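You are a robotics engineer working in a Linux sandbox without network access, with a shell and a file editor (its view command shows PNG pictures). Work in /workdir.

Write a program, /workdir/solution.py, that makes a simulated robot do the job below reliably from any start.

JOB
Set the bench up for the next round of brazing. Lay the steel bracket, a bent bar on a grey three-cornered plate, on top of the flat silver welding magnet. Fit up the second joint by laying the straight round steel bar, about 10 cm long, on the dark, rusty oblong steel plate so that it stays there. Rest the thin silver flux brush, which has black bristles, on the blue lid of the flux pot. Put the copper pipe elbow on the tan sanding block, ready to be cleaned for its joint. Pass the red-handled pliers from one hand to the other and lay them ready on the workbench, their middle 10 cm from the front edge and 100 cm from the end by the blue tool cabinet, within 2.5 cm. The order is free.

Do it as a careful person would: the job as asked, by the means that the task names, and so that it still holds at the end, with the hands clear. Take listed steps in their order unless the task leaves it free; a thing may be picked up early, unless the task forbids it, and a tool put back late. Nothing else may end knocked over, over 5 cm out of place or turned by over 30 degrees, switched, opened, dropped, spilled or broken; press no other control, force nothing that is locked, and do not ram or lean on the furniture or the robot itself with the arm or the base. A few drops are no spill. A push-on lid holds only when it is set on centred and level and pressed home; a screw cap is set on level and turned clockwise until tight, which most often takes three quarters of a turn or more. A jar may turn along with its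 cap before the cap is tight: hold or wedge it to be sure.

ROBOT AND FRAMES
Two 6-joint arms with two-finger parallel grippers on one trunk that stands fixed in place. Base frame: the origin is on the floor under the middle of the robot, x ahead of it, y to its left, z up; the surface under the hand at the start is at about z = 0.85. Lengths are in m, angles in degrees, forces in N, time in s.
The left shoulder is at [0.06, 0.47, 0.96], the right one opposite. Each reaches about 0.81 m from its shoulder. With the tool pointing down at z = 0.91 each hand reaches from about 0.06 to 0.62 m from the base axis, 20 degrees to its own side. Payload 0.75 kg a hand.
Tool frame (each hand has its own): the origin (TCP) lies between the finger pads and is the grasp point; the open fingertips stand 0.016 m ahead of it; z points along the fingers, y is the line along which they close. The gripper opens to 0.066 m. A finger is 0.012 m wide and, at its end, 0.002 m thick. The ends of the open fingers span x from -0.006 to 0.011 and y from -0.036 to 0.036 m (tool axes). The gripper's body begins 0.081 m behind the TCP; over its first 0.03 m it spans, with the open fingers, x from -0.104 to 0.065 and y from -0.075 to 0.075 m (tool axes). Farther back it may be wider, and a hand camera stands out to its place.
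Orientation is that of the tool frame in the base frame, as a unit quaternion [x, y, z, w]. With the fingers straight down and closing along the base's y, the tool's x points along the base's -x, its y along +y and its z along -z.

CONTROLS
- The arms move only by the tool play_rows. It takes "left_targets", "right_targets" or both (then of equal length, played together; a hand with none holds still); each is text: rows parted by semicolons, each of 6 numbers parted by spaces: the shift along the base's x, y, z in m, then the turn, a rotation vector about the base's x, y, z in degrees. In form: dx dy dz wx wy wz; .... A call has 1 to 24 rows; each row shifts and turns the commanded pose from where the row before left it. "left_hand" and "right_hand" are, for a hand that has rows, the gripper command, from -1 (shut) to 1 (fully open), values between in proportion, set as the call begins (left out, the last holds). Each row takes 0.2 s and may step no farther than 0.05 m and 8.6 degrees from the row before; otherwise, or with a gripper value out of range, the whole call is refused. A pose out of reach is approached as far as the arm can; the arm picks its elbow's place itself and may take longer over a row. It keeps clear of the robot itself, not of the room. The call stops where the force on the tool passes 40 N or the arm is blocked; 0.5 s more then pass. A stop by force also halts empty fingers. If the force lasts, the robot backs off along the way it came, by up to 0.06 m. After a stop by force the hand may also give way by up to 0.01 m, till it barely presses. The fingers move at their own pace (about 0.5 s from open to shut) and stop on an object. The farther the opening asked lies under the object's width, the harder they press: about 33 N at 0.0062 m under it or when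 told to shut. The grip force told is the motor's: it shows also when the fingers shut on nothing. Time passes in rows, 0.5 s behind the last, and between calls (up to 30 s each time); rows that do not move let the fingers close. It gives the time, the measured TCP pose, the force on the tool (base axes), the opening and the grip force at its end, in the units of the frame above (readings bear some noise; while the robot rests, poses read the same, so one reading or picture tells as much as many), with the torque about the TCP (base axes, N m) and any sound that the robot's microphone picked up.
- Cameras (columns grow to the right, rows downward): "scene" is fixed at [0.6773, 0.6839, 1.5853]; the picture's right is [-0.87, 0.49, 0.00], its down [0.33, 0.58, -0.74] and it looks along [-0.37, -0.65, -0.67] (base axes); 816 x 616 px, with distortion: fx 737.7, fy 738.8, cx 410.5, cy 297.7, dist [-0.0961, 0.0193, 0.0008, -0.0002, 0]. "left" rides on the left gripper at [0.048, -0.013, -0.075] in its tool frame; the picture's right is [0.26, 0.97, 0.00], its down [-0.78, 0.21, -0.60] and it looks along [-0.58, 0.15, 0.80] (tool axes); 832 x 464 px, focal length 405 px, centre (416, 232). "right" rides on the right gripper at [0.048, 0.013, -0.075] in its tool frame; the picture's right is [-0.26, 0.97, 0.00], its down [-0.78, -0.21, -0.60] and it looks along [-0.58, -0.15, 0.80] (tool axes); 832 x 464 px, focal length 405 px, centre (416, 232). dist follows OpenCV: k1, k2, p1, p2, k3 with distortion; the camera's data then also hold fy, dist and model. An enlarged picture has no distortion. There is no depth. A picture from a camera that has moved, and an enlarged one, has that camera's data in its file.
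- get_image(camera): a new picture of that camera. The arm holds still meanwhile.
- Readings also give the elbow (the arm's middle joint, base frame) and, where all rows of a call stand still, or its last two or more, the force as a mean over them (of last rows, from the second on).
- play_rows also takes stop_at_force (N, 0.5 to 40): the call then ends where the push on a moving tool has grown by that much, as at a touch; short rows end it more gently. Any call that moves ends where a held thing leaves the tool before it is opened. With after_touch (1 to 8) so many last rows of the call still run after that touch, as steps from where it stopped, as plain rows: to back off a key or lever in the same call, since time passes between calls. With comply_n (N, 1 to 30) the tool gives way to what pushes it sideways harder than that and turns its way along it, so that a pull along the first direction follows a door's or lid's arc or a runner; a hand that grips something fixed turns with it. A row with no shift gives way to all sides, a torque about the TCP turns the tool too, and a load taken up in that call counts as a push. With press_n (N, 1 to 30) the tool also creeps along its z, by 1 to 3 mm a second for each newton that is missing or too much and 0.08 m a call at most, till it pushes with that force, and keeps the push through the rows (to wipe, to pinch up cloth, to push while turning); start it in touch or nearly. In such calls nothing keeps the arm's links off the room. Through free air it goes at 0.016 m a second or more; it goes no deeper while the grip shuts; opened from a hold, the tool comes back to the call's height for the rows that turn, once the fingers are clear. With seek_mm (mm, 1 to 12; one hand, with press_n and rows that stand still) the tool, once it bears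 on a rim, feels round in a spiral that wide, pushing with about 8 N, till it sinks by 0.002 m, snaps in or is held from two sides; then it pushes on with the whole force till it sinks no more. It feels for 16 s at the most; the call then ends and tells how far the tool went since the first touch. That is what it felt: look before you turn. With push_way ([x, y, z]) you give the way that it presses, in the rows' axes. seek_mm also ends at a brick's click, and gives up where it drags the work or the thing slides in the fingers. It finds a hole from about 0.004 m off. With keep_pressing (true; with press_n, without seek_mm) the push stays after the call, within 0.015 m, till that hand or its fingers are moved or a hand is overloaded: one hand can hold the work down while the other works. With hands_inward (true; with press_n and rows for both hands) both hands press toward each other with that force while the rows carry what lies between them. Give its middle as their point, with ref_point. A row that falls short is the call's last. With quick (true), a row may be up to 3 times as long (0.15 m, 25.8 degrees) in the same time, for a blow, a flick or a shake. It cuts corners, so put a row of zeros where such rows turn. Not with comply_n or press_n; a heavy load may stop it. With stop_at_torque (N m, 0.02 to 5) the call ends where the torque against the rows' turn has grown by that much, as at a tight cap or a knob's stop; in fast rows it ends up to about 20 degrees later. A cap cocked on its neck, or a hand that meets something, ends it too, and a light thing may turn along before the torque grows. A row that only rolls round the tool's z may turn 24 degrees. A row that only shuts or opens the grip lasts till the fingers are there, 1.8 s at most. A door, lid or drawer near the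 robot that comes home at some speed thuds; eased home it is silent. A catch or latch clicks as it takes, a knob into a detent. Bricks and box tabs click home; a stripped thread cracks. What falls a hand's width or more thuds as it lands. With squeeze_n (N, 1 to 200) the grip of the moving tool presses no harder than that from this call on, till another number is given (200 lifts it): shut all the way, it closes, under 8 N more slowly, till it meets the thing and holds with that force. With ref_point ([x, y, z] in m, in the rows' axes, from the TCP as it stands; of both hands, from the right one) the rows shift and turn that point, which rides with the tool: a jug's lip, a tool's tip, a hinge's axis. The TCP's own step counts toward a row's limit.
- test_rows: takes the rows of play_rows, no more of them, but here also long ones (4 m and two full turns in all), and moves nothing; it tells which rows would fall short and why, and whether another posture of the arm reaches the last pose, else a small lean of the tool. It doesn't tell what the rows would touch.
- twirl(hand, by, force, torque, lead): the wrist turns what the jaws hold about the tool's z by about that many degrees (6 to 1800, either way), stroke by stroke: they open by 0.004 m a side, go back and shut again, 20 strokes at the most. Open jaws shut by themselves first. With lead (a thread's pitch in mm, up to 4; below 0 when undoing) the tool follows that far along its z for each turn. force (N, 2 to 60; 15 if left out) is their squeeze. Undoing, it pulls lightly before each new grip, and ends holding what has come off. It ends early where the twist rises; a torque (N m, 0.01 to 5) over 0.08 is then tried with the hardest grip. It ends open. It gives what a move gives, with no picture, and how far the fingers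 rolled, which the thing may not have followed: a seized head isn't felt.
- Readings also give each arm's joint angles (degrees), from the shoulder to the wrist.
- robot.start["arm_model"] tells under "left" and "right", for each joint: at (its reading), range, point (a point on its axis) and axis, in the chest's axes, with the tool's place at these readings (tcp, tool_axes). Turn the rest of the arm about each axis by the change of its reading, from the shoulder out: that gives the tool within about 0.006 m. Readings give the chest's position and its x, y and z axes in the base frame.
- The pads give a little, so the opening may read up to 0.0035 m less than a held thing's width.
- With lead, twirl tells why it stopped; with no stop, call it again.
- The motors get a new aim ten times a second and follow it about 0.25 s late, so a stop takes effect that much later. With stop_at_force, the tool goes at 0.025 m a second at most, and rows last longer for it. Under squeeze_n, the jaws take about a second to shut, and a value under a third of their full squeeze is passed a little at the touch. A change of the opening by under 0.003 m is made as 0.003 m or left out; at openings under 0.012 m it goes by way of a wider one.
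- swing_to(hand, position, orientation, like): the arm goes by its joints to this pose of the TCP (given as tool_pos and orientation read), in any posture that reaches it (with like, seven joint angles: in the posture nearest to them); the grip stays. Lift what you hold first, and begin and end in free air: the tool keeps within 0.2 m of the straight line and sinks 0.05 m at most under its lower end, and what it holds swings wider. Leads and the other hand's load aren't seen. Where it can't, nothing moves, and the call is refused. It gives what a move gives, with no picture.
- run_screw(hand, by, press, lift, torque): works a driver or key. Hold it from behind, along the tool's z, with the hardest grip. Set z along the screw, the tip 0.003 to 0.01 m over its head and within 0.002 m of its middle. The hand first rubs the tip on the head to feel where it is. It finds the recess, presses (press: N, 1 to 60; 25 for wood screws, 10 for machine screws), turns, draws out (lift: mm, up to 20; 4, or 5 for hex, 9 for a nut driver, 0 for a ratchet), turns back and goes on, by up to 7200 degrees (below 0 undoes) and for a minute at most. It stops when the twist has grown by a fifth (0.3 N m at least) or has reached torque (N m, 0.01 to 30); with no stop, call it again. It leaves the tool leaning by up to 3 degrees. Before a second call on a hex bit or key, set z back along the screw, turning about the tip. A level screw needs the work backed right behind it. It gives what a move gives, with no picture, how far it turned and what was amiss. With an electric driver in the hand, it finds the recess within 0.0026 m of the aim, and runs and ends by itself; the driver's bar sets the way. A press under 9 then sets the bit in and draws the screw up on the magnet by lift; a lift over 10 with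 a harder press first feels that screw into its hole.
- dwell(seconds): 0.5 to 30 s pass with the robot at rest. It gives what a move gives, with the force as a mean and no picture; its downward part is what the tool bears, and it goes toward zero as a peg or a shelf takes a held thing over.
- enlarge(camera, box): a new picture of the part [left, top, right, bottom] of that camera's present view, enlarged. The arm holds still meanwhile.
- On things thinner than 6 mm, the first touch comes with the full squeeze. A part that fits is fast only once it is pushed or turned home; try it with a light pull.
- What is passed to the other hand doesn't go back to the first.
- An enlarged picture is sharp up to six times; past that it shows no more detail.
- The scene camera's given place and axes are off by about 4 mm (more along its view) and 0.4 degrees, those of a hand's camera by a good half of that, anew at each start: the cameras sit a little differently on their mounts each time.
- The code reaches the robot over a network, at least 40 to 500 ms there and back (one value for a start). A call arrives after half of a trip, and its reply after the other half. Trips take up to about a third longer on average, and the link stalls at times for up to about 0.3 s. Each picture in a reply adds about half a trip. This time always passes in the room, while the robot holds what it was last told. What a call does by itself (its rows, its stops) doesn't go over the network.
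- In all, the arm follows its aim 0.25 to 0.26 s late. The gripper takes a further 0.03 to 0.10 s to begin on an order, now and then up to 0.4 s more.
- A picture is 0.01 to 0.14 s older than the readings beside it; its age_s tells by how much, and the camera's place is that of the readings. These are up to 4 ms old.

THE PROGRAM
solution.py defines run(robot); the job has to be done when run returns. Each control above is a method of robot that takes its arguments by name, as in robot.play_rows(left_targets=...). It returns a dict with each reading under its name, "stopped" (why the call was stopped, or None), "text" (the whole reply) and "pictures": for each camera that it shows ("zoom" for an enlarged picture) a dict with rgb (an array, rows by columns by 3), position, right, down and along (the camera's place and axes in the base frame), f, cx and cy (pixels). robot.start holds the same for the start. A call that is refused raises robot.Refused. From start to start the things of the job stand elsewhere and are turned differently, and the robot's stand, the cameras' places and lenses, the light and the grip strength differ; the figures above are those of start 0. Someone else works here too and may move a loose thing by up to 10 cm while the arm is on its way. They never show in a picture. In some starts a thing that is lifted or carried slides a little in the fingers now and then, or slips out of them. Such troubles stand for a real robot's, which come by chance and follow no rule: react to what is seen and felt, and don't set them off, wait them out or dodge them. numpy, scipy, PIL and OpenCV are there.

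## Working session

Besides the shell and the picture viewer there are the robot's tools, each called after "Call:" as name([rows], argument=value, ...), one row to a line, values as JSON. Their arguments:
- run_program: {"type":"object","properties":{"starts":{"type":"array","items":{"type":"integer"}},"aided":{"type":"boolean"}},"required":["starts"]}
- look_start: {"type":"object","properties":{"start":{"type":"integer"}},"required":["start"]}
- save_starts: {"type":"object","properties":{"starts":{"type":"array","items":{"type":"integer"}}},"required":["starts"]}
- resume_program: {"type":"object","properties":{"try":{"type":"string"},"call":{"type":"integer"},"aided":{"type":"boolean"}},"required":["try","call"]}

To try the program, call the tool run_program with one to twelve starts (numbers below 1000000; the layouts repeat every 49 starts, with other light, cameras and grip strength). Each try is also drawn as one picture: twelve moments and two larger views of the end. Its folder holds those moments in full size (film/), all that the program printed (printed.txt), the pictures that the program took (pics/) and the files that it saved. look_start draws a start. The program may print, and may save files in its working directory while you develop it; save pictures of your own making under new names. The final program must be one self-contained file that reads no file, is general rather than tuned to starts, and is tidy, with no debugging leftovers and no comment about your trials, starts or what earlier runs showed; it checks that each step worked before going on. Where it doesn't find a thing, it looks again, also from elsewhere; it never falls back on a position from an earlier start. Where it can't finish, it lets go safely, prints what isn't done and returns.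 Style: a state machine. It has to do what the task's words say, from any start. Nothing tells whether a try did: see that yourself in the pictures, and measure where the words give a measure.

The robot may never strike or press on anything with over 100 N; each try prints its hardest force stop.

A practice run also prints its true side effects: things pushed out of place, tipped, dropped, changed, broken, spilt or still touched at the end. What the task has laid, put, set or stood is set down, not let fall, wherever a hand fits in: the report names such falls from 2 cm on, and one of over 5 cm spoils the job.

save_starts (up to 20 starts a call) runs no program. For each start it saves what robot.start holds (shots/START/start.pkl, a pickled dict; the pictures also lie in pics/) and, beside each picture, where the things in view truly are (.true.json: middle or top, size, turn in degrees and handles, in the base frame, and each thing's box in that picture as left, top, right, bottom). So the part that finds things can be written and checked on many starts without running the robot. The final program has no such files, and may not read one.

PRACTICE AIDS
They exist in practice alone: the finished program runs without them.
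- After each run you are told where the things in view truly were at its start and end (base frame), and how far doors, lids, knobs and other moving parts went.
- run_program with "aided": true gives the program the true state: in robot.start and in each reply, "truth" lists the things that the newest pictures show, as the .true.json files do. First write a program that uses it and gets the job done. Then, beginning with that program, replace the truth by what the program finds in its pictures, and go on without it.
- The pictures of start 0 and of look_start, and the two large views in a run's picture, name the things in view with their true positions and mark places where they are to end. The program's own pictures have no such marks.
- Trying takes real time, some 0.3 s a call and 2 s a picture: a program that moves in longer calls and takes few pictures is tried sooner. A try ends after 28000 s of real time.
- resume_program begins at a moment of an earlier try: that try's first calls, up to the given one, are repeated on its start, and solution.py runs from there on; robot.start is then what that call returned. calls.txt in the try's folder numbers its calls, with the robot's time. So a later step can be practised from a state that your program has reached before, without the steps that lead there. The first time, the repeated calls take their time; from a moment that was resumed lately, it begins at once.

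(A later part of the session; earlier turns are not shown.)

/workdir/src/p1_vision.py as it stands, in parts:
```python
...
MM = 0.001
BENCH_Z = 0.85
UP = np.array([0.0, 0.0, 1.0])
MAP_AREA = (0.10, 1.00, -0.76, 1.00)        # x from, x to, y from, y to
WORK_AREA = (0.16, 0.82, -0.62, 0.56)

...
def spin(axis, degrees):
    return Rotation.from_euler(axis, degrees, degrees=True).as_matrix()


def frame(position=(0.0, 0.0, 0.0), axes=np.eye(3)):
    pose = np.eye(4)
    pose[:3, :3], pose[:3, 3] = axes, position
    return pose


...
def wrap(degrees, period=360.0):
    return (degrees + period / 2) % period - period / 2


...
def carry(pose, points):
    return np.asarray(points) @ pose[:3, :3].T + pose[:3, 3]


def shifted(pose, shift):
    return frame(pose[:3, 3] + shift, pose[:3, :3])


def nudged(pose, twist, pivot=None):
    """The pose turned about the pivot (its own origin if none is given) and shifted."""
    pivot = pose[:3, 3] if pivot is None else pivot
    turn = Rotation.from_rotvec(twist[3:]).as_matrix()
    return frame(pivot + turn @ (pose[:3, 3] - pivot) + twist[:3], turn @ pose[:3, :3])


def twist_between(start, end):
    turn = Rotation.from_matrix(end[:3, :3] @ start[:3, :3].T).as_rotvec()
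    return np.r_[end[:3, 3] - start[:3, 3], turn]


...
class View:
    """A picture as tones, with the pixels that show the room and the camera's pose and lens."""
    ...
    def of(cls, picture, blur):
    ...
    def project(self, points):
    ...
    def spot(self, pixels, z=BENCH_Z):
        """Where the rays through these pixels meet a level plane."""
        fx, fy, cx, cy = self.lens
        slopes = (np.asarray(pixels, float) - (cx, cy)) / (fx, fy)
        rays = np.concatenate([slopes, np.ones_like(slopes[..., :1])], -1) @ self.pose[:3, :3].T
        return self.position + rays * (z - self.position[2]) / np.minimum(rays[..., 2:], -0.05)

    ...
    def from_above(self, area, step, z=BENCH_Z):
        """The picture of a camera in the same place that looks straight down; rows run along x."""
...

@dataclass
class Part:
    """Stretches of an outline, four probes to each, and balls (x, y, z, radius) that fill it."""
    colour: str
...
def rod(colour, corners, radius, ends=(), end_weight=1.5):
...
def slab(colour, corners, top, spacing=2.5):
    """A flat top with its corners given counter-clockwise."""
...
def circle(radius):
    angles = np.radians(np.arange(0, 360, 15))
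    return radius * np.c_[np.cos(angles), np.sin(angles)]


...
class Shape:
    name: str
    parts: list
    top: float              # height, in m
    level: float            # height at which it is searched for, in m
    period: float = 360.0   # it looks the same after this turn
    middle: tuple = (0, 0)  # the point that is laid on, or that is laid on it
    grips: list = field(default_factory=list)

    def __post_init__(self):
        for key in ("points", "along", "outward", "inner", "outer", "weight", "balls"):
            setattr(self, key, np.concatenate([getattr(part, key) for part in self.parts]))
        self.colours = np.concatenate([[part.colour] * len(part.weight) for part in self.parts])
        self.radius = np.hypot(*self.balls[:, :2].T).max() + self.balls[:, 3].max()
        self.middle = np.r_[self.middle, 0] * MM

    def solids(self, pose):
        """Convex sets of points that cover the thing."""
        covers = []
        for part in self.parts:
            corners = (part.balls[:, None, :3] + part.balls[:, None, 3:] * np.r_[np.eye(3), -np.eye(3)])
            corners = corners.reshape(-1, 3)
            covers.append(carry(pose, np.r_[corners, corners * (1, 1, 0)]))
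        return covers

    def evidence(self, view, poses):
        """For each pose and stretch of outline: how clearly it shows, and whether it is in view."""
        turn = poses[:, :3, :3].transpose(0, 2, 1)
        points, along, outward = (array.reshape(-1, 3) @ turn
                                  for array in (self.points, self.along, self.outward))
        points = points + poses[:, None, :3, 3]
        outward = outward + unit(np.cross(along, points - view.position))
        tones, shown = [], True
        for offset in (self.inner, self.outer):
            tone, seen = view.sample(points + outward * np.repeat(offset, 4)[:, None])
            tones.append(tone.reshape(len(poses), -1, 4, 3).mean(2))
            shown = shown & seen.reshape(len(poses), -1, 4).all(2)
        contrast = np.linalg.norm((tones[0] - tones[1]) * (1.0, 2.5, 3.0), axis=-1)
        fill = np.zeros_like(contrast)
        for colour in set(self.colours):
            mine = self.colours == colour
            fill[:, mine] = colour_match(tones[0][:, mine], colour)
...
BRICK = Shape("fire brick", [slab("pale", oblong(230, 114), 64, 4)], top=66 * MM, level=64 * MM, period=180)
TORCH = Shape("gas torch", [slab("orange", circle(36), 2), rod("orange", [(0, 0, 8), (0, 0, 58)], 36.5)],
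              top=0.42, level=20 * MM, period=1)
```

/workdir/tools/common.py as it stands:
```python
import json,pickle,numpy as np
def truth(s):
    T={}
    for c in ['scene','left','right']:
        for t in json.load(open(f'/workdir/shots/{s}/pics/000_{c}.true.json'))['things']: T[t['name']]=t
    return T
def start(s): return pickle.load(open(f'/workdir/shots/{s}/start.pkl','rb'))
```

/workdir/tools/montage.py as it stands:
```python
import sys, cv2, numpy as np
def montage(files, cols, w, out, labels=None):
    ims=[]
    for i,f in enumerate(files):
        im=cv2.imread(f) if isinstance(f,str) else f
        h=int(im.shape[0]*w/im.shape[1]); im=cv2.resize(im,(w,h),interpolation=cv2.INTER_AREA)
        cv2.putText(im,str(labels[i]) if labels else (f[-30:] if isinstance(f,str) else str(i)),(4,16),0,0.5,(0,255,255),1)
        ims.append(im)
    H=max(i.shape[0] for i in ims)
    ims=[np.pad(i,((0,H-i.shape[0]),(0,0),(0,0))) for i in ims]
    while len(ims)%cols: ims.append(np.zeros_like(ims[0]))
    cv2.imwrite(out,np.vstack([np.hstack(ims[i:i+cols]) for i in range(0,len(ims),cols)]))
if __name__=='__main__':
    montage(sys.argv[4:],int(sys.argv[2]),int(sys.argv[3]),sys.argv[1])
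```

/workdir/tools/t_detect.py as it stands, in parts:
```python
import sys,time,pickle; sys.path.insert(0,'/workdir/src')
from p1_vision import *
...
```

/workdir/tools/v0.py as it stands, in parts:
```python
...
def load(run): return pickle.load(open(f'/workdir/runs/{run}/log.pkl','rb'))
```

View /workdir/view/a.png

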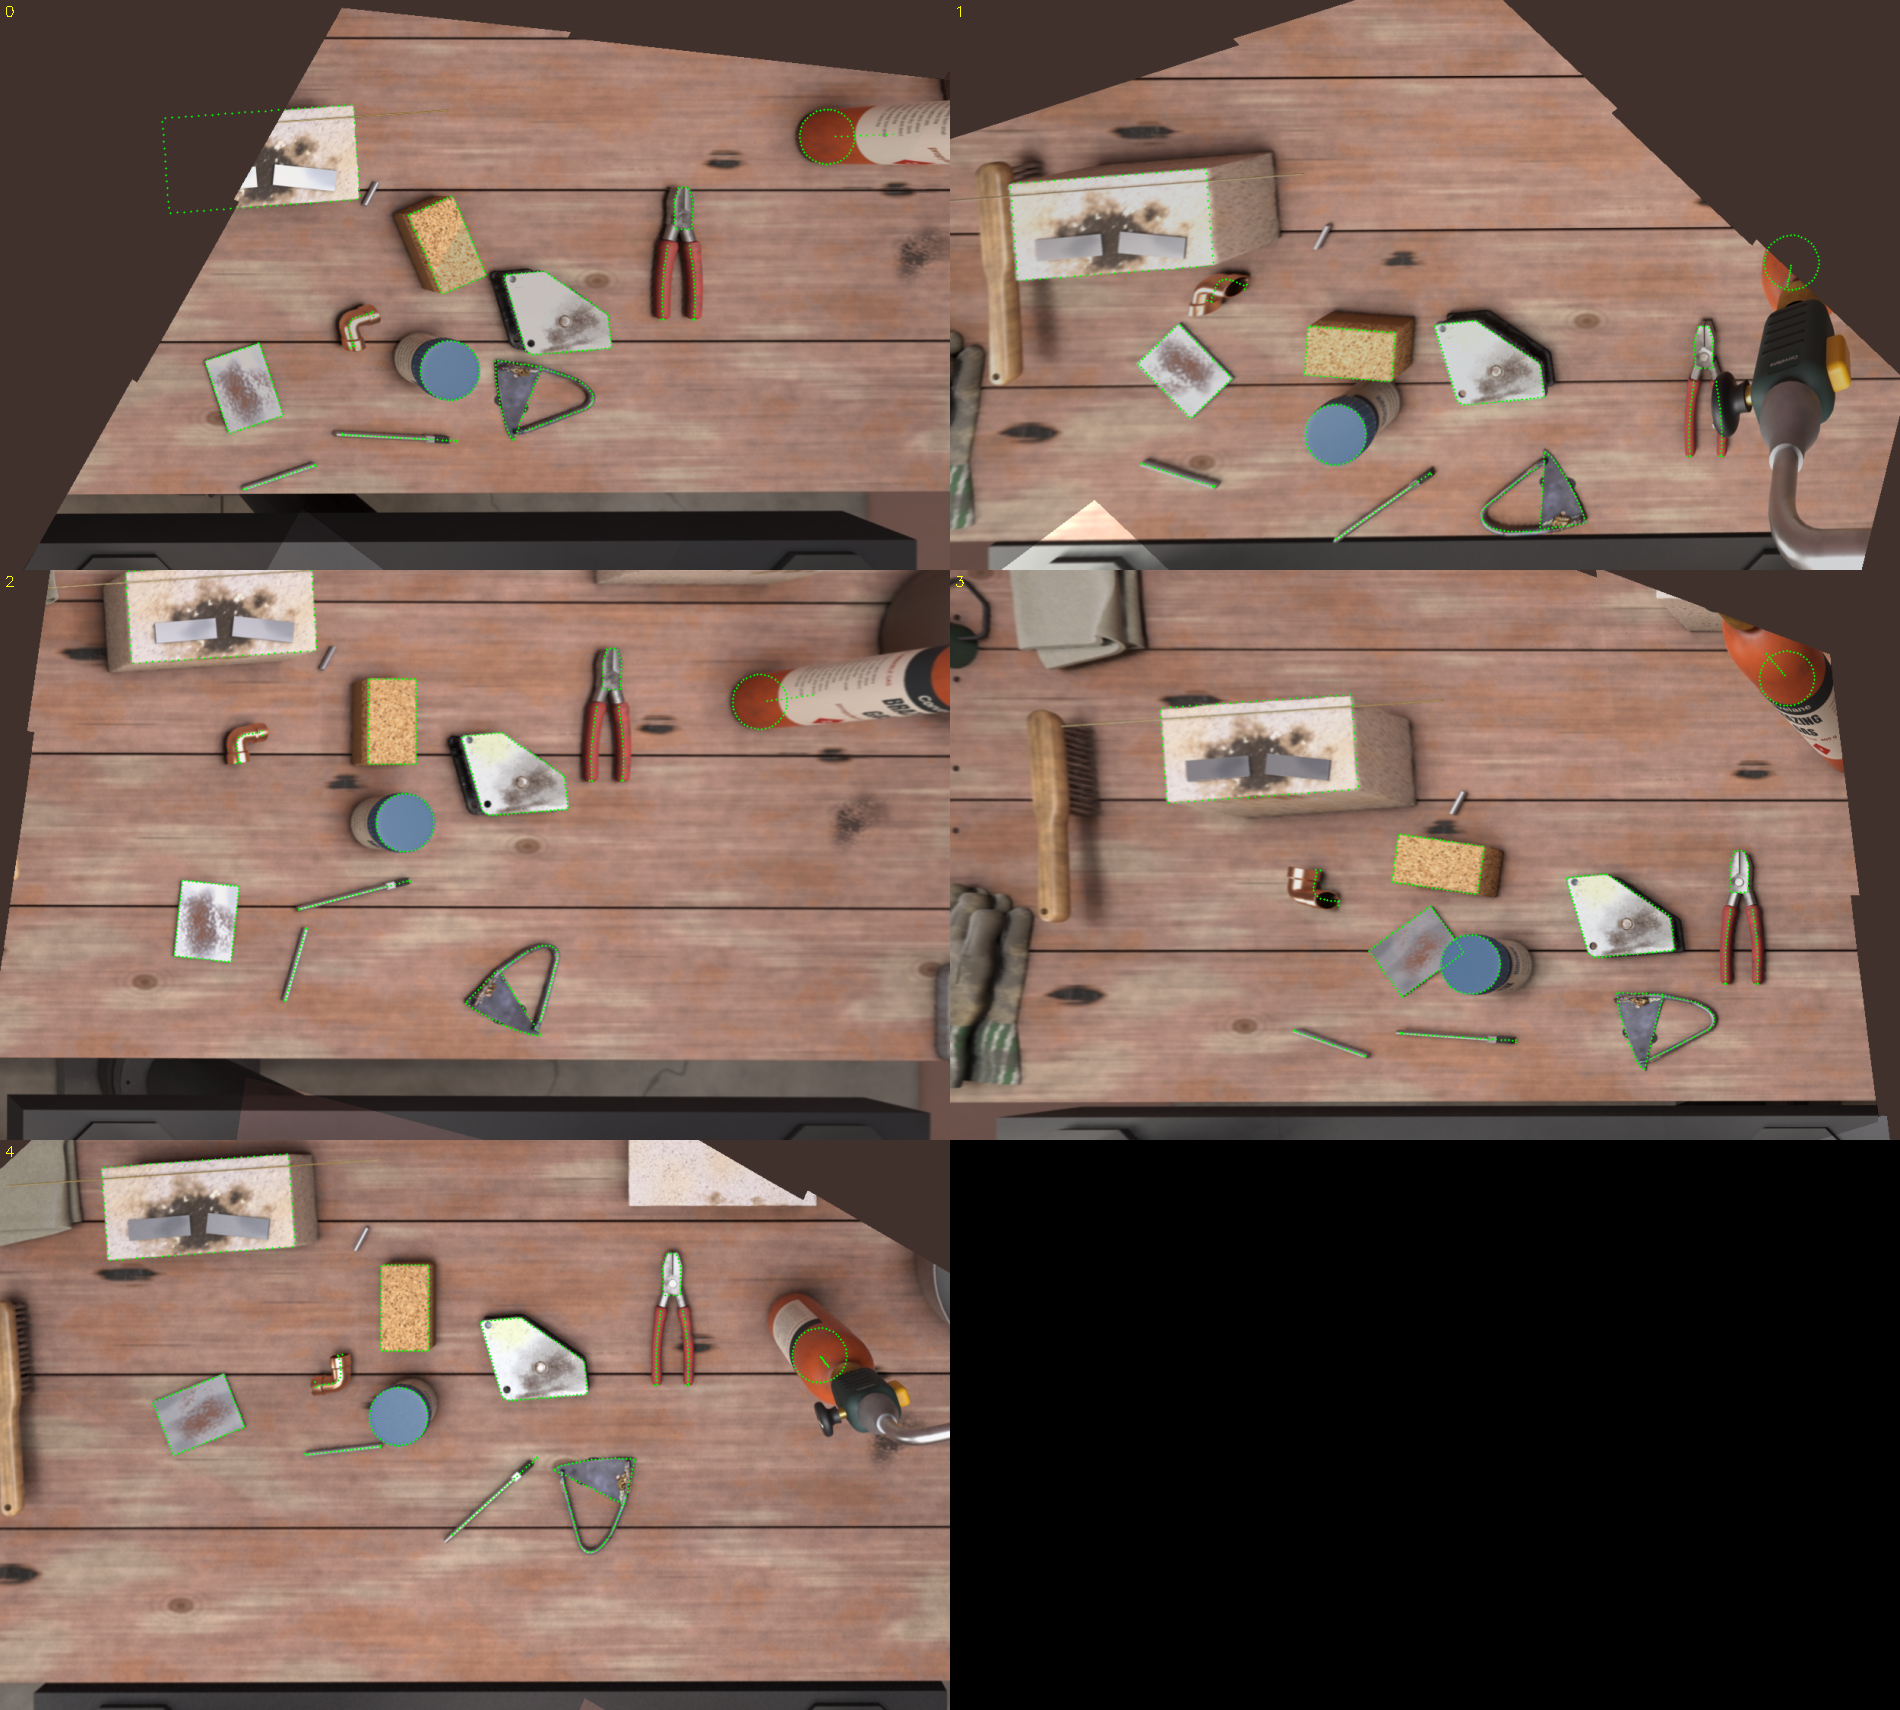

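View /workdir/start0/pics/000_scene.png

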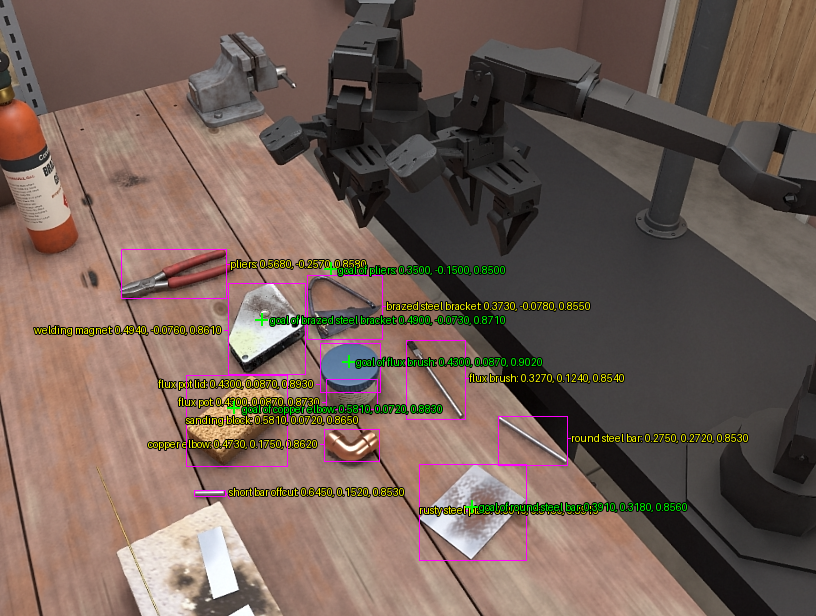

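```bash
cd /workdir; sed -n 195,245p src/p1_vision.py; python3 -c "
import pickle,json
s=pickle.load(open('shots/0/start.pkl','rb'))
print(json.dumps(s['arm_model']))
print(s.keys())
"; cat shots/0/pics/000_scene.true.json | head -c 5000
```

```text
        both = seen & self.wood()[::6, ::6] & (colour_match(tone, "wood") > 0.5)
        if both.sum() > 300:
            self.tone = self.tone + np.median((tone - self.tone[::6, ::6])[both], 0)

    def paste(self, other):
        """Takes over what another picture from the same place shows."""
        tone, seen = other.sample(self.points())
        self.tone[seen], self.seen[seen] = tone[seen], 1.0


class Grain:
    """The bench's wood grain, against which a hand camera finds its own pose."""

    STEPS = (2 * MM, 1 * MM)
    CELL = 16 * MM

    def __init__(self, top):
        self.levels = []
        for step in self.STEPS:
            pattern, known = self.pattern(top.from_above(MAP_AREA, step))
            slopes = [cv2.Sobel(pattern, -1, a, b, scale=1 / (8 * step)) for a, b in ((0, 1), (1, 0))]
            self.levels.append((pattern, slopes, known.astype(np.float32)))

    @staticmethod
    def pattern(top):
        """The fine structure of lightness and redness, of even strength, and where it is known."""
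        known = cv2.erode(top.wood().astype(np.uint8), np.ones((3, 3), np.uint8)) > 0
        weight = known.astype(np.float32)[..., None]

        def smooth(image, sigma):
            total = cv2.GaussianBlur(weight, (0, 0), sigma)[..., None]
            return cv2.GaussianBlur(image * weight, (0, 0), sigma) / (total + 1e-3)

        detail = (smooth(top.tone[..., :2], 1.0) - smooth(top.tone[..., :2], 5.5)) * weight
        usual = np.sqrt((detail ** 2).sum((0, 1)) / max(known.sum(), 1))
        strength = np.sqrt(smooth(detail ** 2, 9.0)) + 0.5 * usual + 1e-6
        return np.clip(detail / strength, -2, 2).astype(np.float32), known

    @staticmethod
    def area_seen(view):
        height = view.position[2] - BENCH_Z
        middle = view.spot((view.lens[2], 0.5 * view.lens[3])) - view.position
        middle *= min(1.0, 1.2 * height / np.hypot(*middle[:2]))
        return around(view.position + middle, np.clip(1.1 * height, 0.10, 0.20))

    def slide(self, view):
        """The level shift that fits the view best to the map, and how well it does."""
        step, reach = self.STEPS[0], 18
        area = self.area_seen(view)
        pattern, _ = self.pattern(view.from_above(area, step))
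        origin = np.float32([[1, 0, reach - (area[2] - MAP_AREA[2]) / step],
{"left": {"at": [59.67, 9.03, 0.0, 75.65, 0.13, 96.06, 59.6], "range": [[-175.0, 175.0], [-104.0, 70.0], [0.0, 0.0], [2.0, 178.0], [-175.0, 175.0], [-105.0, 126.0], [-175.0, 175.0]], "point": [[0.06, 0.47, -0.048], [0.06, 0.47, 0.0], [0.06, 0.47, 0.0], [0.1135, 0.3786, 0.2869], [0.214, 0.2067, 0.3055], [0.2643, 0.1208, 0.3148], [0.2634, 0.1218, 0.21]], "axis": [[0.0, 0.0, -1.0], [0.8631, 0.505, 0.0], [0.0, 0.0, 0.0], [0.8631, 0.505, 0.0], [-0.5028, 0.8594, -0.0928], [0.8632, 0.5048, -0.0022], [0.0084, -0.01, 0.9999]], "slides": [false, false, false, false, false, false, false], "tcp": [0.2627, 0.1228, 0.115], "tool_axes": [[-1.0, 0.0005, 0.0076], [0.0006, 1.0, 0.01], [-0.0076, 0.01, -0.9999]]}, "right": {"at": [54.32, 28.65, 0.0, 55.77, 0.14, 96.57, 54.19], "range": [[-175.0, 175.0], [-104.0, 70.0], [0.0, 0.0], [2.0, 178.0], [-175.0, 175.0], [-105.0, 126.0], [-175.0, 175.0]], "point": [[0.06, -0.47, -0.0481], [0.06, -0.47, 0.0], [0.06, -0.47, 0.0], [0.1744, -0.3107, 0.2347], [0.2905, -0.149, 0.2541], [0.3485, -0.0682, 0.2639], [0.3473, -0.0695, 0.1591]], "axis": [[0.0, 0.0, 1.0], [-0.8123, 0.5833, 0.0], [0.0, 0.0, 0.0], [-0.8123, 0.5833, 0.0], [0.5805, 0.8084, 0.0972], [-0.8124, 0.5831, 0.0024], [-0.012, -0.0127, -0.9998]], "slides": [false, false, false, false, false, false, false], "tcp": [0.3462, -0.0707, 0.0642], "tool_axes": [[-0.9999, -0.0016, 0.0112], [-0.0018, 0.9999, -0.0126], [-0.0112, -0.0127, -0.9999]]}}
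dict_keys(['stopped', 'text', 'time', 'left_tool_pos', 'left_orientation', 'left_contact_force', 'left_moment', 'left_width', 'left_grasp_force', 'left_joint angles', 'left_elbow', 'right_tool_pos', 'right_orientation', 'right_contact_force', 'right_moment', 'right_width', 'right_grasp_force', 'right_joint angles', 'right_elbow', 'chest position', 'chest axes', 'pictures', 'arm_model'])
{"time_s": 0.0, "things": [{"name": "brazed steel bracket", "centre": [0.373, -0.078, 0.855], "size": [0.129, 0.107, 0.012], "yaw": -91.0, "tilt": 0, "foot_top_z": [0.849, 0.861], "box": [307, 275, 382, 339]}, {"name": "welding magnet top", "top": [0.49, -0.073, 0.871], "size": [0.12, 0.08], "yaw": -120.0}, {"name": "round steel bar", "centre": [0.275, 0.272, 0.853], "size": [0.099, 0.006, 0.006], "yaw": 108.0, "tilt": 0, "foot_top_z": [0.85, 0.856], "box": [498, 416, 567, 465]}, {"name": "rusty steel plate", "centre": [0.391, 0.318, 0.851], "size": [0.1, 0.075, 0.003], "yaw": 18.0, "tilt": 0, "foot_top_z": [0.85, 0.853], "box": [419, 464, 526, 560]}, {"name": "flux brush", "centre": [0.327, 0.124, 0.854], "size": [0.15, 0.01, 0.007], "yaw": -93.0, "tilt": 0, "foot_top_z": [0.85, 0.857], "box": [406, 340, 465, 419]}, {"name": "flux pot lid", "centre": [0.43, 0.087, 0.893], "size": [0.074, 0.074, 0.012], "yaw": -90.0, "tilt": 0, "foot_top_z": [0.887, 0.899], "box": [320, 343, 380, 392]}, {"name": "copper elbow", "centre": [0.473, 0.175, 0.862], "size": [0.048, 0.048, 0.025], "yaw": 106.0, "tilt": 0, "foot_top_z": [0.85, 0.875], "box": [324, 429, 379, 461]}, {"name": "sanding block", "centre": [0.581, 0.072, 0.865], "size": [0.11, 0.062, 0.03], "yaw": -157.0, "tilt": 0, "foot_top_z": [0.85, 0.88], "box": [186, 375, 287, 466]}, {"name": "pliers", "centre": [0.568, -0.257, 0.858], "size": [0.173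, 0.04, 0.016], "yaw": 0.0, "tilt": 1, "foot_top_z": [0.848, 0.867], "handles": [[0.528, -0.249, 0.857]], "box": [121, 249, 226, 298]}, {"name": "workbench top", "top": [0.65, -0.05, 0.85], "size": [1.76, 0.76], "yaw": -90.0}, {"name": "welding magnet", "centre": [0.494, -0.076, 0.861], "size": [0.138, 0.106, 0.021], "yaw": -90.0, "tilt": 0, "foot_top_z": [0.85, 0.871], "box": [228, 283, 305, 374]}, {"name": "flux pot", "centre": [0.43, 0.087, 0.873], "size": [0.066, 0.066, 0.046], "yaw": -90.0, "tilt": 0, "foot_top_z": [0.85, 0.896], "box": [326, 379, 377, 409]}, {"name": "short bar offcut", "centre": [0.645, 0.152, 0.853], "size": [0.033, 0.006, 0.006], "yaw": -28.0, "tilt": 0, "foot_top_z": [0.85, 0.856], "box": [194, 490, 225, 496]}]}
```

```bash
cd /workdir/tools; df -h /workdir | tail -1; ls ../runs/007_start27 ../runs/007_start27/pics | head -30; cat armerr.py; cat > tq.py <<'E'
import sys,pickle; sys.path.insert(0,'/workdir/src')
from p1_vision import *
from common import *
from montage import montage
ims=[]
cands=[]
for s in range(40):
    p=start(s)['pictures']['scene']; v=View.of(p,.5); w=truth(s)['workbench top']['top']
    b=np.array([w[0]+.07,w[1]-.4,.85]); uv=v.project(np.array([b,b+[0,0,.43]]))
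    if (uv>30).all() and (uv[:,0]<790).all() and (uv[:,1]<590).all(): cands.append((s,b,v,p,uv))
print([c[0] for c in cands])
for s,b,v,p,uv in cands[:4]:
    im=cv2.resize(p['rgb'],None,fx=3,fy=3,interpolation=cv2.INTER_CUBIC)
    for h in range(0,460,40):
        u,vv=v.project(b+[0,0,h*MM])*3; cv2.circle(im,(int(u),int(vv)),3,(0,255,0),-1); cv2.putText(im,str(h),(int(u)+5,int(vv)),0,.6,(0,255,255),2)
    c=uv.mean(0)*3; im=cv2.copyMakeBorder(im,500,500,500,500,0)[int(c[1]):int(c[1])+1000,int(c[0]):int(c[0])+1000]; ims.append(im)
L=pickle.load(open('/workdir/runs/007_start27/log.pkl','rb'))
ims+=[r['pictures']['left']['rgb'] for n,k,r in L if n=='get_image:end']
montage(ims,4,480,'/workdir/view/a.png')
G=np.array([truth(s)['workbench top']['top'][:2] for s in range(40)])+[-.3,-.1]
print(sorted(np.hypot(*(G-[.06,.47]).T).round(3)))
E
python3 tq.py
```

```text
/dev/vda        252G  2.0G   80G   3% /
../runs/007_start27:
T.pkl
calls.txt
dbg.txt
film
film.png
log.pkl
pics
printed.txt
solution.py

../runs/007_start27/pics:
000_left.json
000_left.png
000_right.json
000_right.png
000_scene.json
000_scene.png
003_scene.json
003_scene.png
004_zoom.json
004_zoom.png
005_zoom.json
005_zoom.png
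006_zoom.json
006_zoom.png
007_zoom.json
007_zoom.png
008_zoom.json
008_zoom.png
from truemap import *
import sys
mp0,cams=pickle.load(open('truemap.pkl','rb'))
def truecam(s,p):
    c=Cam(p); w=np.array(truth(s)['workbench top']['top']); c.c=cams[s].c+[w[0],w[1],0]; c.R=cams[s].R; return c
if __name__=='__main__':
  out=[]
  for run in sys.argv[1:]:
    s=int(run.split('start')[1]); L=load(run); mp=Map([truecam(s,r['pictures']['zoom']) for n,k,r in L if n=='enlarge:tile']); print(run)
    for n,k,r in L:
        if 'left_tool_pos' in r: last=r
        if n.startswith('get_image') and k['camera']!='scene':
            h=k['camera']; cam=Cam(r['pictures'][h]); piv=np.array(last[h+'_tool_pos'])
            c,p,ncc,cnt,sc,H=locate(mp,cam,piv)
            w=Rot.from_matrix(c.R@cam.R.T).as_rotvec(); out.append((s,h,piv,last[h+'_orientation'],last[h+'_joint angles'],p-piv,w,ncc))
            if piv[2]>0.96 or ncc<.7: print(h[0],piv.round(2),'dp',((p-piv)*1000).round(1),'w',np.degrees(w).round(1),'ncc %.2f'%ncc)
  pickle.dump(out,open('armerr.pkl','wb'))
[10, 20, 21, 27, 36]
[np.float64(0.595), np.float64(0.618), np.float64(0.618), np.float64(0.618), np.float64(0.618), np.float64(0.618), np.float64(0.618), np.float64(0.618), np.float64(0.618), np.float64(0.618), np.float64(0.618), np.float64(0.618), np.float64(0.618), np.float64(0.618), np.float64(0.618), np.float64(0.665), np.float64(0.665), np.float64(0.684), np.float64(0.684), np.float64(0.684), np.float64(0.712), np.float64(0.712), np.float64(0.712), np.float64(0.712), np.float64(0.712), np.float64(0.712), np.float64(0.712), np.float64(0.712), np.float64(0.712), np.float64(0.712), np.float64(0.712), np.float64(0.712), np.float64(0.712), np.float64(0.73), np.float64(0.73), np.float64(0.73), np.float64(0.759), np.float64(0.759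), np.float64(0.759), np.float64(0.759)]
```

View /workdir/view/a.png

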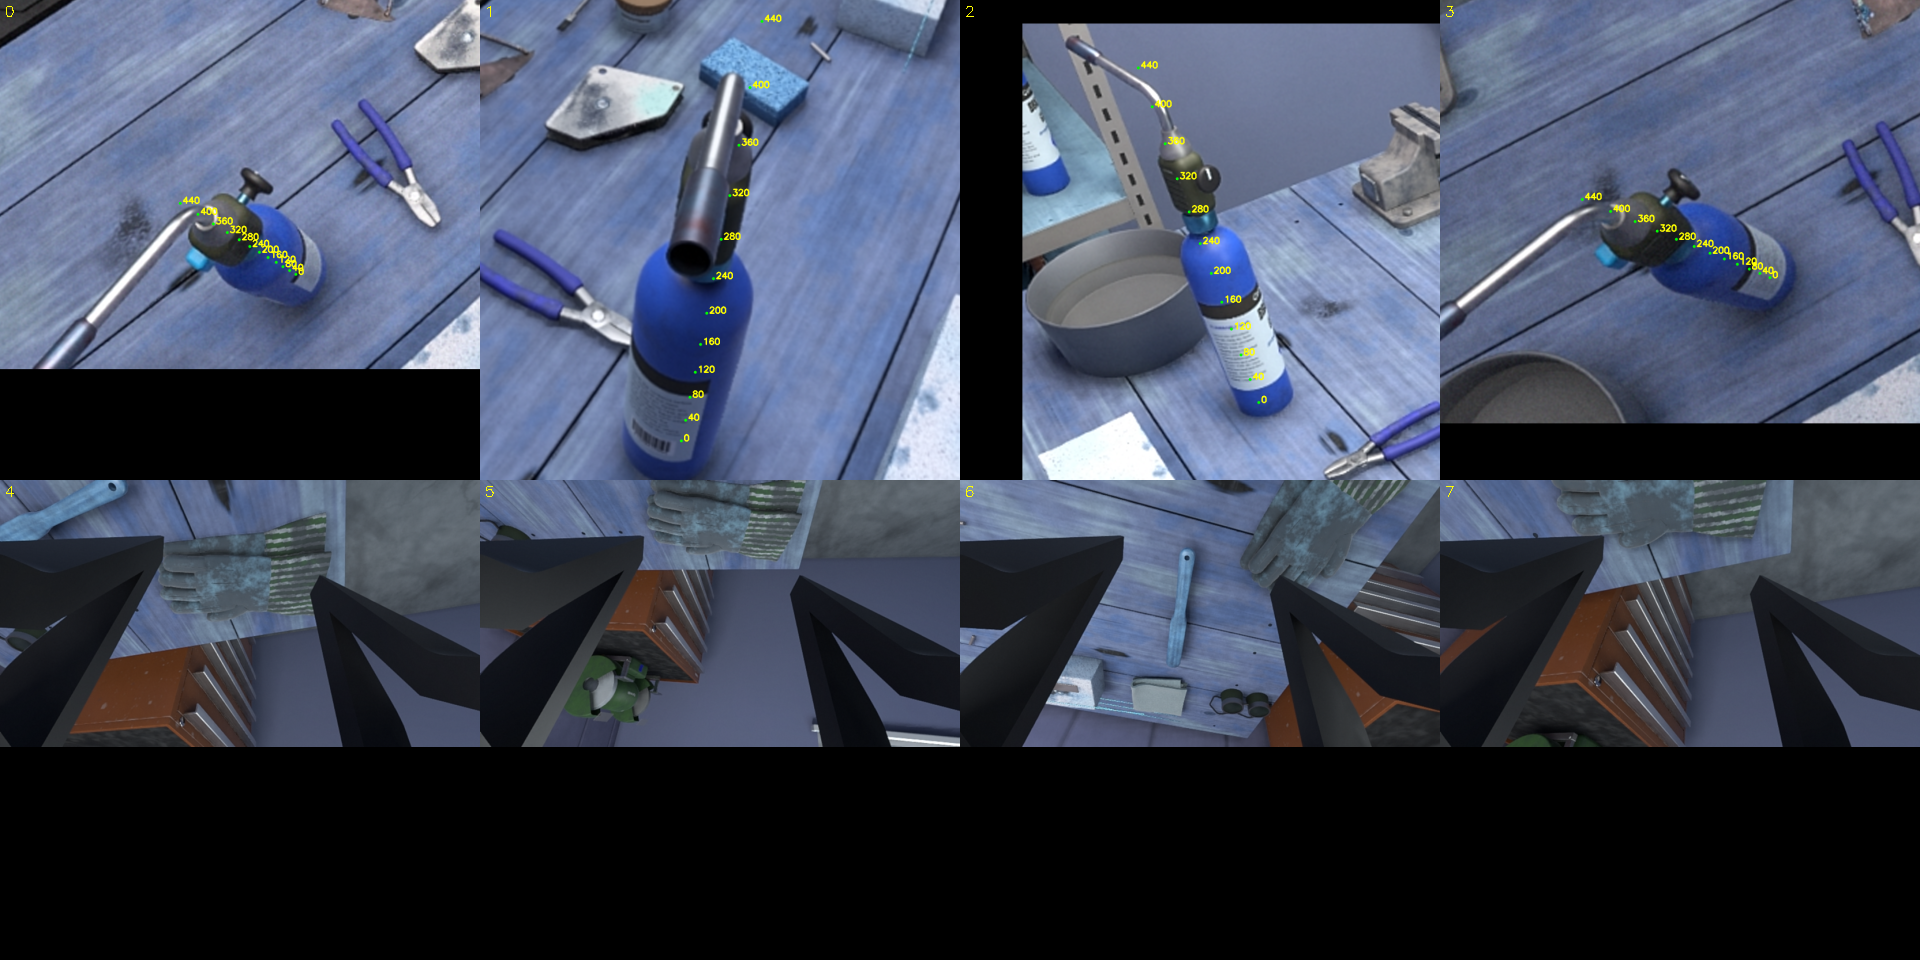

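```bash
cd /workdir; python3 - <<'E'
import re
s=open('src/p1_vision.py').read()
s=s.replace('''@dataclass
class Shape:
    name: str''','''@dataclass(eq=False)
class Shape:
    name: str''')
s=s.replace('''    grips: list = field(default_factory=list)

    def __post_init__(self):''','''    grips: list = field(default_factory=list)
    flare: float = 0.0      # how much wider it is taken to be per height, above 0.2 m

    def __post_init__(self):''')
s=s.replace('''        self.middle = np.r_[self.middle, 0] * MM

''','''        self.middle = np.r_[self.middle, 0] * MM
        self.half = round(self.radius / MM) + 60
        free = np.ones((2 * self.half + 1,) * 2, np.uint8)
        for part in self.parts:
            balls = (part.balls / MM + (self.half, self.half, 0, 0)).round().astype(np.int32)
            if not balls[:, 3].any():
                cv2.fillConvexPoly(free, cv2.convexHull(balls[:, :2].copy()), 0)
            for x, y, _, radius in balls.tolist():
                cv2.circle(free, (x, y), radius, 0, -1)
        outside, inside = (cv2.distanceTransform(mask, cv2.DIST_L2, 5) for mask in (free, 1 - free))
        self.distances = (outside - inside).T * MM

    def beside(self, pose, points):
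        """How far points lie outside the thing's footprint; below 0 they lie within it."""
        local = (points - pose[:3, 3]) @ pose[:3, :2] / MM
        cells = local.round().clip(-self.half, self.half).astype(int)
        beyond = np.linalg.norm(local - cells, axis=-1) * MM
        return self.distances[cells[:, 0] + self.half, cells[:, 1] + self.half] + beyond

    def gaps(self, pose, points):
        """How far points are from the column in which the thing lies."""
        height = points[:, 2] - pose[2, 3]
        beside = self.beside(pose, points) - self.flare * np.maximum(height - 0.2, 0)
        above = height - self.top
        return np.where(np.minimum(beside, above) > 0, np.hypot(beside, above), np.maximum(beside, above))

''')
s=s.replace('''TORCH = Shape("gas torch", [slab("orange", circle(36), 2), rod("orange", [(0, 0, 8), (0, 0, 58)], 36.5)],
              top=0.42, level=20 * MM, period=1)''','''TORCH = Shape(
    "gas torch",
    [slab("orange", circle(36), 2), rod("orange", [(0, 0, 5), (0, 0, 45)], 36.5),
     rod("orange", [(0, 0, 160), (0, 0, 225)], 36.5)],
    top=0.48, level=20 * MM, period=1, flare=0.35)''')
s=s.replace('''        covers = []
        for part in self.parts:
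            corners = (part.balls[:, None, :3] + part.balls[:, None, 3:] * np.r_[np.eye(3), -np.eye(3)])
            corners = corners.reshape(-1, 3)
            covers.append(carry(pose, np.r_[corners, corners * (1, 1, 0)]))
        return covers
''','''        covers = []
        for part in self.parts:
            corners = (part.balls[:, None, :3] + part.balls[:, None, 3:] * STAR).reshape(-1, 3) * (1, 1, 0)
            covers.append(carry(pose, np.r_[corners, corners + self.top * UP]))
        return covers
''')
s=s.replace('''UP = np.array([0.0, 0.0, 1.0])
''','''UP = np.array([0.0, 0.0, 1.0])
STAR = np.array([(np.cos(angle), np.sin(angle), 0.0) for angle in np.radians(np.arange(0, 360, 45))])
''')
s=s.replace('''

class Grain:''','''
    def edge(self, area, axis, outward):
        """Where the wood ends on the way outward (1 or -1) along x (0) or y (1), or None."""
        top = self.from_above(area, MM)
        wood, seen = (np.moveaxis(mask, axis, 0)[::outward].sum(1) for mask in (top.wood(), top.seen))
        share = np.where(seen > 25, wood / np.maximum(seen, 1), np.nan)
        windows = np.lib.stride_tricks.sliding_window_view(share, 20)
        steps = np.nan_to_num(windows[:-20].mean(1) - 1.5 * windows[20:].mean(1))
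        if steps.max() < 0.55:
            return None
        last = np.flatnonzero(steps > 0.55)[-1]
        first = max(last - 25, 0)
        place = first + steps[first:last + 1].argmax() + 20
        return area[2 * axis + (outward < 0)] + outward * place * MM


class Grain:''')
open('src/p1_vision.py','w').write(s)
E
cat > src/p2_motion.py <<'E'


# ---------------------------------------------------------------------------------------------
# The hand, in mm in the tool frame.

class Mishap(Exception):
    """A step has not gone as planned."""


def tool_axes(yaw, tilt, lean=0.0):
    """Fingers down, their tips swung forward by `tilt` and sideways by `lean`."""
    return Rotation.from_euler("ZXY", (yaw, lean, 180 - tilt), degrees=True).as_matrix()


def prism(*sections):
    """The corners of a body between two sections (x from, x to, y from, y to, z)."""
    return np.array([[[(x, y, z) for y in (y0, y1)] for x in (x0, x1)]
                     for x0, x1, y0, y1, z in sections], float) * MM


def box(x0, x1, y0, y1, z0, z1):
    return prism((x0, x1, y0, y1, z0), (x0, x1, y0, y1, z1))


def skin(corners, spacing):
    """Points all over a prism's faces."""
    blends = []
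    for axis in range(3):
        length = np.linalg.norm(np.diff(corners, axis=axis), axis=-1).max()
        shares = np.linspace(0, 1, int(np.ceil(length / spacing)) + 1)
        blends.append(np.c_[1 - shares, shares])
    points = np.einsum("ai,bj,ck,ijkx->abcx", *blends, corners)
    outer = np.ones(points.shape[:3], bool)
    outer[1:-1, 1:-1, 1:-1] = False
    return points[outer]


FINGER = [prism((-4, 9, 0, 2.5, 16), (-11, 15, 1, 10, -4)),
          prism((-11, 15, 1, 10, -4), (-27, 29, 3, 27, -50)),
          prism((-27, 29, 3, 27, -50), (-22, 22, 3, 27, -76))]
BODY = [box(-30, 30, -77, 77, -75, -110), box(38, 65, -26, 26, -70, -100), box(-32, 32, -32, 32, -110, -235),
        box(-112, -55, -26, 26, -88, -142), box(-55, -30, -15, 15, -112, -140)]
FINGER_SKIN = np.concatenate([skin(part, spacing * MM) for part, spacing in zip(FINGER, (5, 10, 14))])
BODY_SKIN = np.concatenate([skin(part, 15 * MM) for part in BODY])
FINGERTIP = FINGER[0][0].reshape(-1, 3)
WIDEST = 66 * MM


def both_fingers(points, opening):
    points = points.reshape(-1, 3) + (0, opening / 2, 0)
    return [points, points * (1, -1, 1)]


def hand_skin(opening):
    return np.concatenate(both_fingers(FINGER_SKIN, opening) + [BODY_SKIN])


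def allowance(points):
    """How far points of the hand may lie from where they are thought to be."""
    return 1.5 * MM + 0.03 * np.linalg.norm(points, axis=1)


# ---------------------------------------------------------------------------------------------
# The arms.

class Posture:
    """How an arm stands when its readings give this pose."""

    UPPER, FORE, HAND, CRANK = 0.306, 0.300, 0.200, 11.3

    def __init__(self, shoulder, pose):
        self.shoulder, self.pose = shoulder, pose
        self.wrist = pose[:3, 3] - self.HAND * pose[:3, 2]
        x, y, z = self.wrist - shoulder
        self.heading, self.span = np.arctan2(y, x), np.sqrt(x * x + y * y + z * z)
        pitch, excess = np.arctan2(np.hypot(x, y), z), self.UPPER ** 2 - self.FORE ** 2
        upper = pitch - np.arccos(np.clip((self.span ** 2 + excess) / (2 * self.UPPER * self.span), -1, 1))
        fore = pitch + np.arccos(np.clip((self.span ** 2 - excess) / (2 * self.FORE * self.span), -1, 1))
        ahead = np.array([np.cos(self.heading), np.sin(self.heading), 0.0])
        self.elbow = shoulder + self.UPPER * (np.sin(upper) * ahead + np.cos(upper) * UP)
        self.links = np.array([np.cos(fore) * ahead - np.sin(fore) * UP, (-ahead[1], ahead[0], 0.0),
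                               np.sin(fore) * ahead + np.cos(fore) * UP])
        local = self.links @ pose[:3, :3]
        self.angles = np.degrees([self.heading, upper, fore - upper, np.arctan2(local[1, 2], local[0, 2]),
                                  np.arccos(np.clip(local[2, 2], -1, 1)),
                                  np.arctan2(local[2, 1], -local[2, 0])]) + (0, -self.CRANK, self.CRANK, 0, 0, 0)

    def strain(self):
        """0 for an easy posture, more near a limit, infinite past it."""
        heading, upper, _, twist, bend, roll = self.angles
        room = np.array([(0.598 - self.span) / 0.04, (self.span - 0.16) / 0.08, (68 - upper) / 6,
                         (upper + 75) / 20, (120 - abs(heading)) / 20, (100 - abs(twist)) / 50,
                         (bend - 12) / 20, (123 - bend) / 10, (168 - abs(roll)) / 25,
                         (np.hypot(*(self.wrist - self.shoulder)[:2]) - 0.12) / 0.08])
        return np.inf if room.min() < 0 else 2 * (np.maximum(1 - room, 0) ** 2).sum()

    def yaw(self):
        """The tool's yaw, counted on through full turns as the last joint goes."""
        about = self.angles[0] - self.angles[5]
        return about + wrap(np.degrees(np.arctan2(-self.pose[0, 1], self.pose[1, 1])) - about)

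    def bones(self):
        """Points along the middle of the upper arm and the forearm."""
        return np.r_[np.linspace(self.shoulder, self.elbow, 8), np.linspace(self.elbow, self.wrist, 10)]

    def jacobian(self):
        twist = np.radians(self.angles[3])
        bend_axis = np.cos(twist) * self.links[1] - np.sin(twist) * self.links[0]
        axes = np.array([UP, self.links[1], self.links[1], self.links[2], bend_axis, self.pose[:3, 2]])
        pivots = np.array([self.shoulder, self.shoulder, self.elbow] + [self.wrist] * 3)
        return np.c_[np.cross(axes, self.pose[:3, 3] - pivots), axes].T


def spot_jacobian(camera, spots, pivot):
    """How spots seen on the bench move with a twist of the camera about a pivot."""
    rays = spots - camera
    moves = np.concatenate([np.tile(np.eye(3), (len(spots), 1, 1)),
                            np.cross(np.eye(3), (spots - pivot)[:, None])], 1)
    moves -= moves[..., 2:] * (rays / rays[:, 2:])[:, None]
    return moves[..., :2].transpose(0, 2, 1).reshape(-1, 6)


class Calibration:
    """A Kalman filter for how far the hands are from their readings, and the map from the room.

    The unknowns are in units of their usual sizes: six for the fixed camera and, for each arm,
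    offsets and sags of the joints, a twist of the hand, one of its camera and a passing rest.
    """

    DEGREE = np.radians(1.0)
    SCENE = np.repeat([5 * MM, 0.4 * DEGREE], 3)
    HAND = np.repeat([8 * MM, 0.5 * DEGREE], 3)
    MOUNT = np.repeat([1.5 * MM, 0.25 * DEGREE], 3)
    REST = np.repeat([1.0 * MM, 0.3 * DEGREE], 3)
    NOISE = np.repeat([0.7 * MM, 0.3 * DEGREE], 3)
    PER_ARM = 27

    def __init__(self, scene_position):
        self.scene_position = scene_position
        self.values = np.zeros(6 + 2 * self.PER_ARM)
        self.spread = np.eye(len(self.values))
        self.last = {}

    def map_error(self, spots):
        return -spot_jacobian(self.scene_position, spots, self.scene_position) * self.SCENE

    def on_map(self, spot):
        """Where a spot on the bench lies on the map."""
        return spot + np.r_[self.map_error(spot[None]) @ self.values[:6], 0]

    def kept(self, arm, posture):
        """The share of the passing rest that holds at this posture."""
        change = posture.angles - self.last.get(arm, np.inf)
        return np.exp(-0.5 * (change ** 2).sum() / 25 ** 2)

    def effects(self, arm, posture, camera):
        """The twist of the tool, or of the tool as its camera tells it, for each unknown."""
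        tool, jacobian = posture.pose[:3, 3], posture.jacobian()
        axes = np.kron(np.eye(2), posture.pose[:3, :3])
        spots = np.r_[tool[:2], BENCH_Z] + 0.06 * STAR
        above = np.r_[tool[:2], max(tool[2], BENCH_Z) + 0.08]
        effects = np.zeros((6, len(self.values)))
        effects[:, :6] = np.linalg.lstsq(spot_jacobian(above, spots, tool), self.map_error(spots), None)[0]
        sagging = jacobian[:, [1, 2, 4]]
        effects[:, self.own(arm)] = np.c_[
            jacobian * 2 * self.DEGREE, sagging * sagging[2] * 2 * self.DEGREE, axes * self.HAND,
            axes * self.MOUNT * camera, np.diag(self.REST) * self.kept(arm, posture)]
        return effects

    def own(self, arm):
        first = 6 + self.PER_ARM * (arm.side == "right")
        return slice(first, first + self.PER_ARM)

    def error(self, arm, posture, camera=False, mapped=True):
        first = 0 if mapped else 6
        return self.effects(arm, posture, camera)[:, first:] @ self.values[first:]

    def doubt(self, arm, posture):
        """By how many degrees the camera may be turned from where it is expected."""
        effects = self.effects(arm, posture, True)[3:]
        return 2.5 * np.degrees(np.sqrt(np.diag(effects @ self.spread @ effects.T).max()))

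    def learn(self, arm, posture, twist):
        """Takes in the twist from the readings to what the camera tells, unless it is far out."""
        kept, stop = np.ones(len(self.values)), self.own(arm).stop
        kept[stop - 6:stop] = self.kept(arm, posture)
        self.values *= kept
        self.spread = self.spread * np.outer(kept, kept) + np.diag(1 - kept ** 2)
        self.last[arm] = posture.angles
        effects = self.effects(arm, posture, True)
        surprise = twist - effects @ self.values
        weight = np.linalg.inv(effects @ self.spread @ effects.T + np.diag(self.NOISE ** 2))
        if surprise @ weight @ surprise > 120:
            return False
        gain = self.spread @ effects.T @ weight
        self.values += gain @ surprise
        self.spread -= gain @ effects @ self.spread
        return True


class Arm:
    """One arm. Its poses are given on the map; only `reading` is as the robot reports it."""

    BRISK, CAREFUL, GENTLE = (0.040, 8.0), (0.022, 6.0), (0.006, 3.0)      # m and degrees a row

    def __init__(self, robot, side, readings, calibration):
        self.robot, self.side, self.readings, self.calibration = robot, side, readings, calibration
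        self.shoulder = np.add(readings["chest position"], readings["arm_model"][side]["point"][1])
        picture = readings["pictures"][side]
        self.camera = View.of(picture, 1.0)
        self.mount = np.linalg.inv(self.reading) @ self.camera.pose

    @property
    def reading(self):
        axes = Rotation.from_quat(self.readings[f"{self.side}_orientation"]).as_matrix()
        return frame(self.readings[f"{self.side}_tool_pos"], axes)

    @property
    def posture(self):
        return Posture(self.shoulder, self.reading)

    @property
    def pose(self):
        return nudged(self.reading, self.calibration.error(self, self.posture))

    @property
    def width(self):
        return self.readings[f"{self.side}_width"]

    def posture_for(self, pose):
        posture = Posture(self.shoulder, pose)
        for _ in range(2):
            posture = Posture(self.shoulder, nudged(pose, -self.calibration.error(self, posture)))
        return posture

    def way(self, start, end, pace):
        """Poses from one to the other, easing in and out, without passing the last joint's stop."""
        yaws = [Posture(self.shoulder, pose).yaw() for pose in (start, end)]
        first, last = (spin("z", -yaw) @ pose[:3, :3] for yaw, pose in zip(yaws, (start, end)))
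        bend = Rotation.from_matrix(last @ first.T).as_rotvec()
        shift, turn = end[:3, 3] - start[:3, 3], yaws[1] - yaws[0]
        rows = max(np.linalg.norm(shift) / pace[0], np.linalg.norm(np.degrees(bend) + turn * UP) / pace[1])
        shares = np.r_[0, 0.4, np.ones(int(rows)), 0.6].cumsum() if rows > 1 else np.arange(2.0)
        return [frame(start[:3, 3] + share * shift,
                      spin("z", yaws[0] + share * turn) @ Rotation.from_rotvec(share * bend).as_matrix() @ first)
                for share in shares / shares[-1]]

    def play(self, twists, **more):
        rows = [" ".join(f"{value:.5f}" for value in np.r_[twist[:3], np.degrees(twist[3:])])
                for twist in twists]
        for first in range(0, len(rows), 24):
            targets = {f"{self.side}_targets": ";".join(rows[first:first + 24])}
            self.readings.update(self.robot.play_rows(**targets, **more))
            if self.readings["stopped"]:
                raise Mishap(f"the {self.side} arm stopped: {self.readings['stopped']}")

    def move(self, goal, pace, tolerance=np.inf):
        """Goes straight to a pose, and mends up to three times what the soft joints leave of it."""
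        target = self.posture_for(goal).pose
        for _ in range(4):
            poses = self.way(self.reading, target, pace)
            self.play([twist_between(a, b) for a, b in zip(poses, poses[1:])])
            if np.linalg.norm(twist_between(self.reading, target) * np.repeat([1, 0.1], 3)) < tolerance:
                break

    def touch_down(self, goal):
        """Sinks till the fingertips or the load rest where they should, and presses no further."""
        for height in (20 * MM, 12 * MM, 6 * MM):
            self.move(shifted(goal, height * UP), self.GENTLE)
        for _ in range(10):
            before = self.pose[2, 3]
            self.play([np.array([0, 0, -2.5 * MM, 0, 0, 0])])
            height = self.pose[2, 3] - goal[2, 3]
            if before - self.pose[2, 3] < 0.8 * MM and height < 7 * MM:
                return height
            if height < -9 * MM:
                break
        raise Mishap(f"the {self.side} hand did not meet the surface where it should")

    def set_opening(self, opening):
        self.play([np.zeros(6)] * 3, **{f"{self.side}_hand": float(np.clip(2 * opening / WIDEST - 1, -1, 1))})

    def solids(self, fingers_only=False):
        """Convex sets of points that cover the arm as it stands."""
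        pose, posture = self.pose, self.posture
        solids = [carry(pose, points) for part in FINGER for points in both_fingers(part, self.width)]
        if not fingers_only:
            cube = box(-45, 45, -45, 45, -45, 45).reshape(-1, 3)
            solids += [carry(pose, part.reshape(-1, 3)) for part in BODY]
            solids += [np.r_[cube + posture.elbow, cube + end] for end in (posture.shoulder, posture.wrist)]
        return solids
E
python3 - <<'E'
src=open('/workdir/src/p1_vision.py').read()+open('/workdir/src/p2_motion.py').read()
exec(src)
import pickle
for run in ('006_start0','006_start16'):
    L=pickle.load(open(f'/workdir/runs/{run}/log.pkl','rb'))
    R=dict(L[0][2]); cal=Calibration(np.array(R['pictures']['scene']['position'])); arms={h:Arm(None,h,R,cal) for h in('left','right')}
    E=[]
    for n,k,r in L:
        if 'left_tool_pos' in r:
            R.update(r)
            for h,a in arms.items():
                q=np.array(r[h+'_joint angles'])[[0,1,3,4,5,6]]; E.append(np.abs(np.abs(a.posture.angles)-np.abs(q)))
    print(np.max(E,0).round(2), arms['left'].mount.round(4))
print(len(FINGER_SKIN),len(BODY_SKIN))
E
```

```text
[0.1  0.42 0.66 0.18 0.36 0.17] [[ 2.551e-01 -7.756e-01 -5.774e-01  4.910e-02]
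 [ 9.669e-01  2.051e-01  1.516e-01 -1.270e-02]
 [ 8.000e-04 -5.970e-01  8.023e-01 -7.440e-02]
 [ 0.000e+00  0.000e+00  0.000e+00  1.000e+00]]
[0.1  0.78 1.54 0.1  0.78 0.15] [[ 2.556e-01 -7.764e-01 -5.760e-01  4.650e-02]
 [ 9.668e-01  2.049e-01  1.529e-01 -1.250e-02]
 [-7.000e-04 -5.960e-01  8.030e-01 -7.440e-02]
 [ 0.000e+00  0.000e+00  0.000e+00  1.000e+00]]
294 578
```

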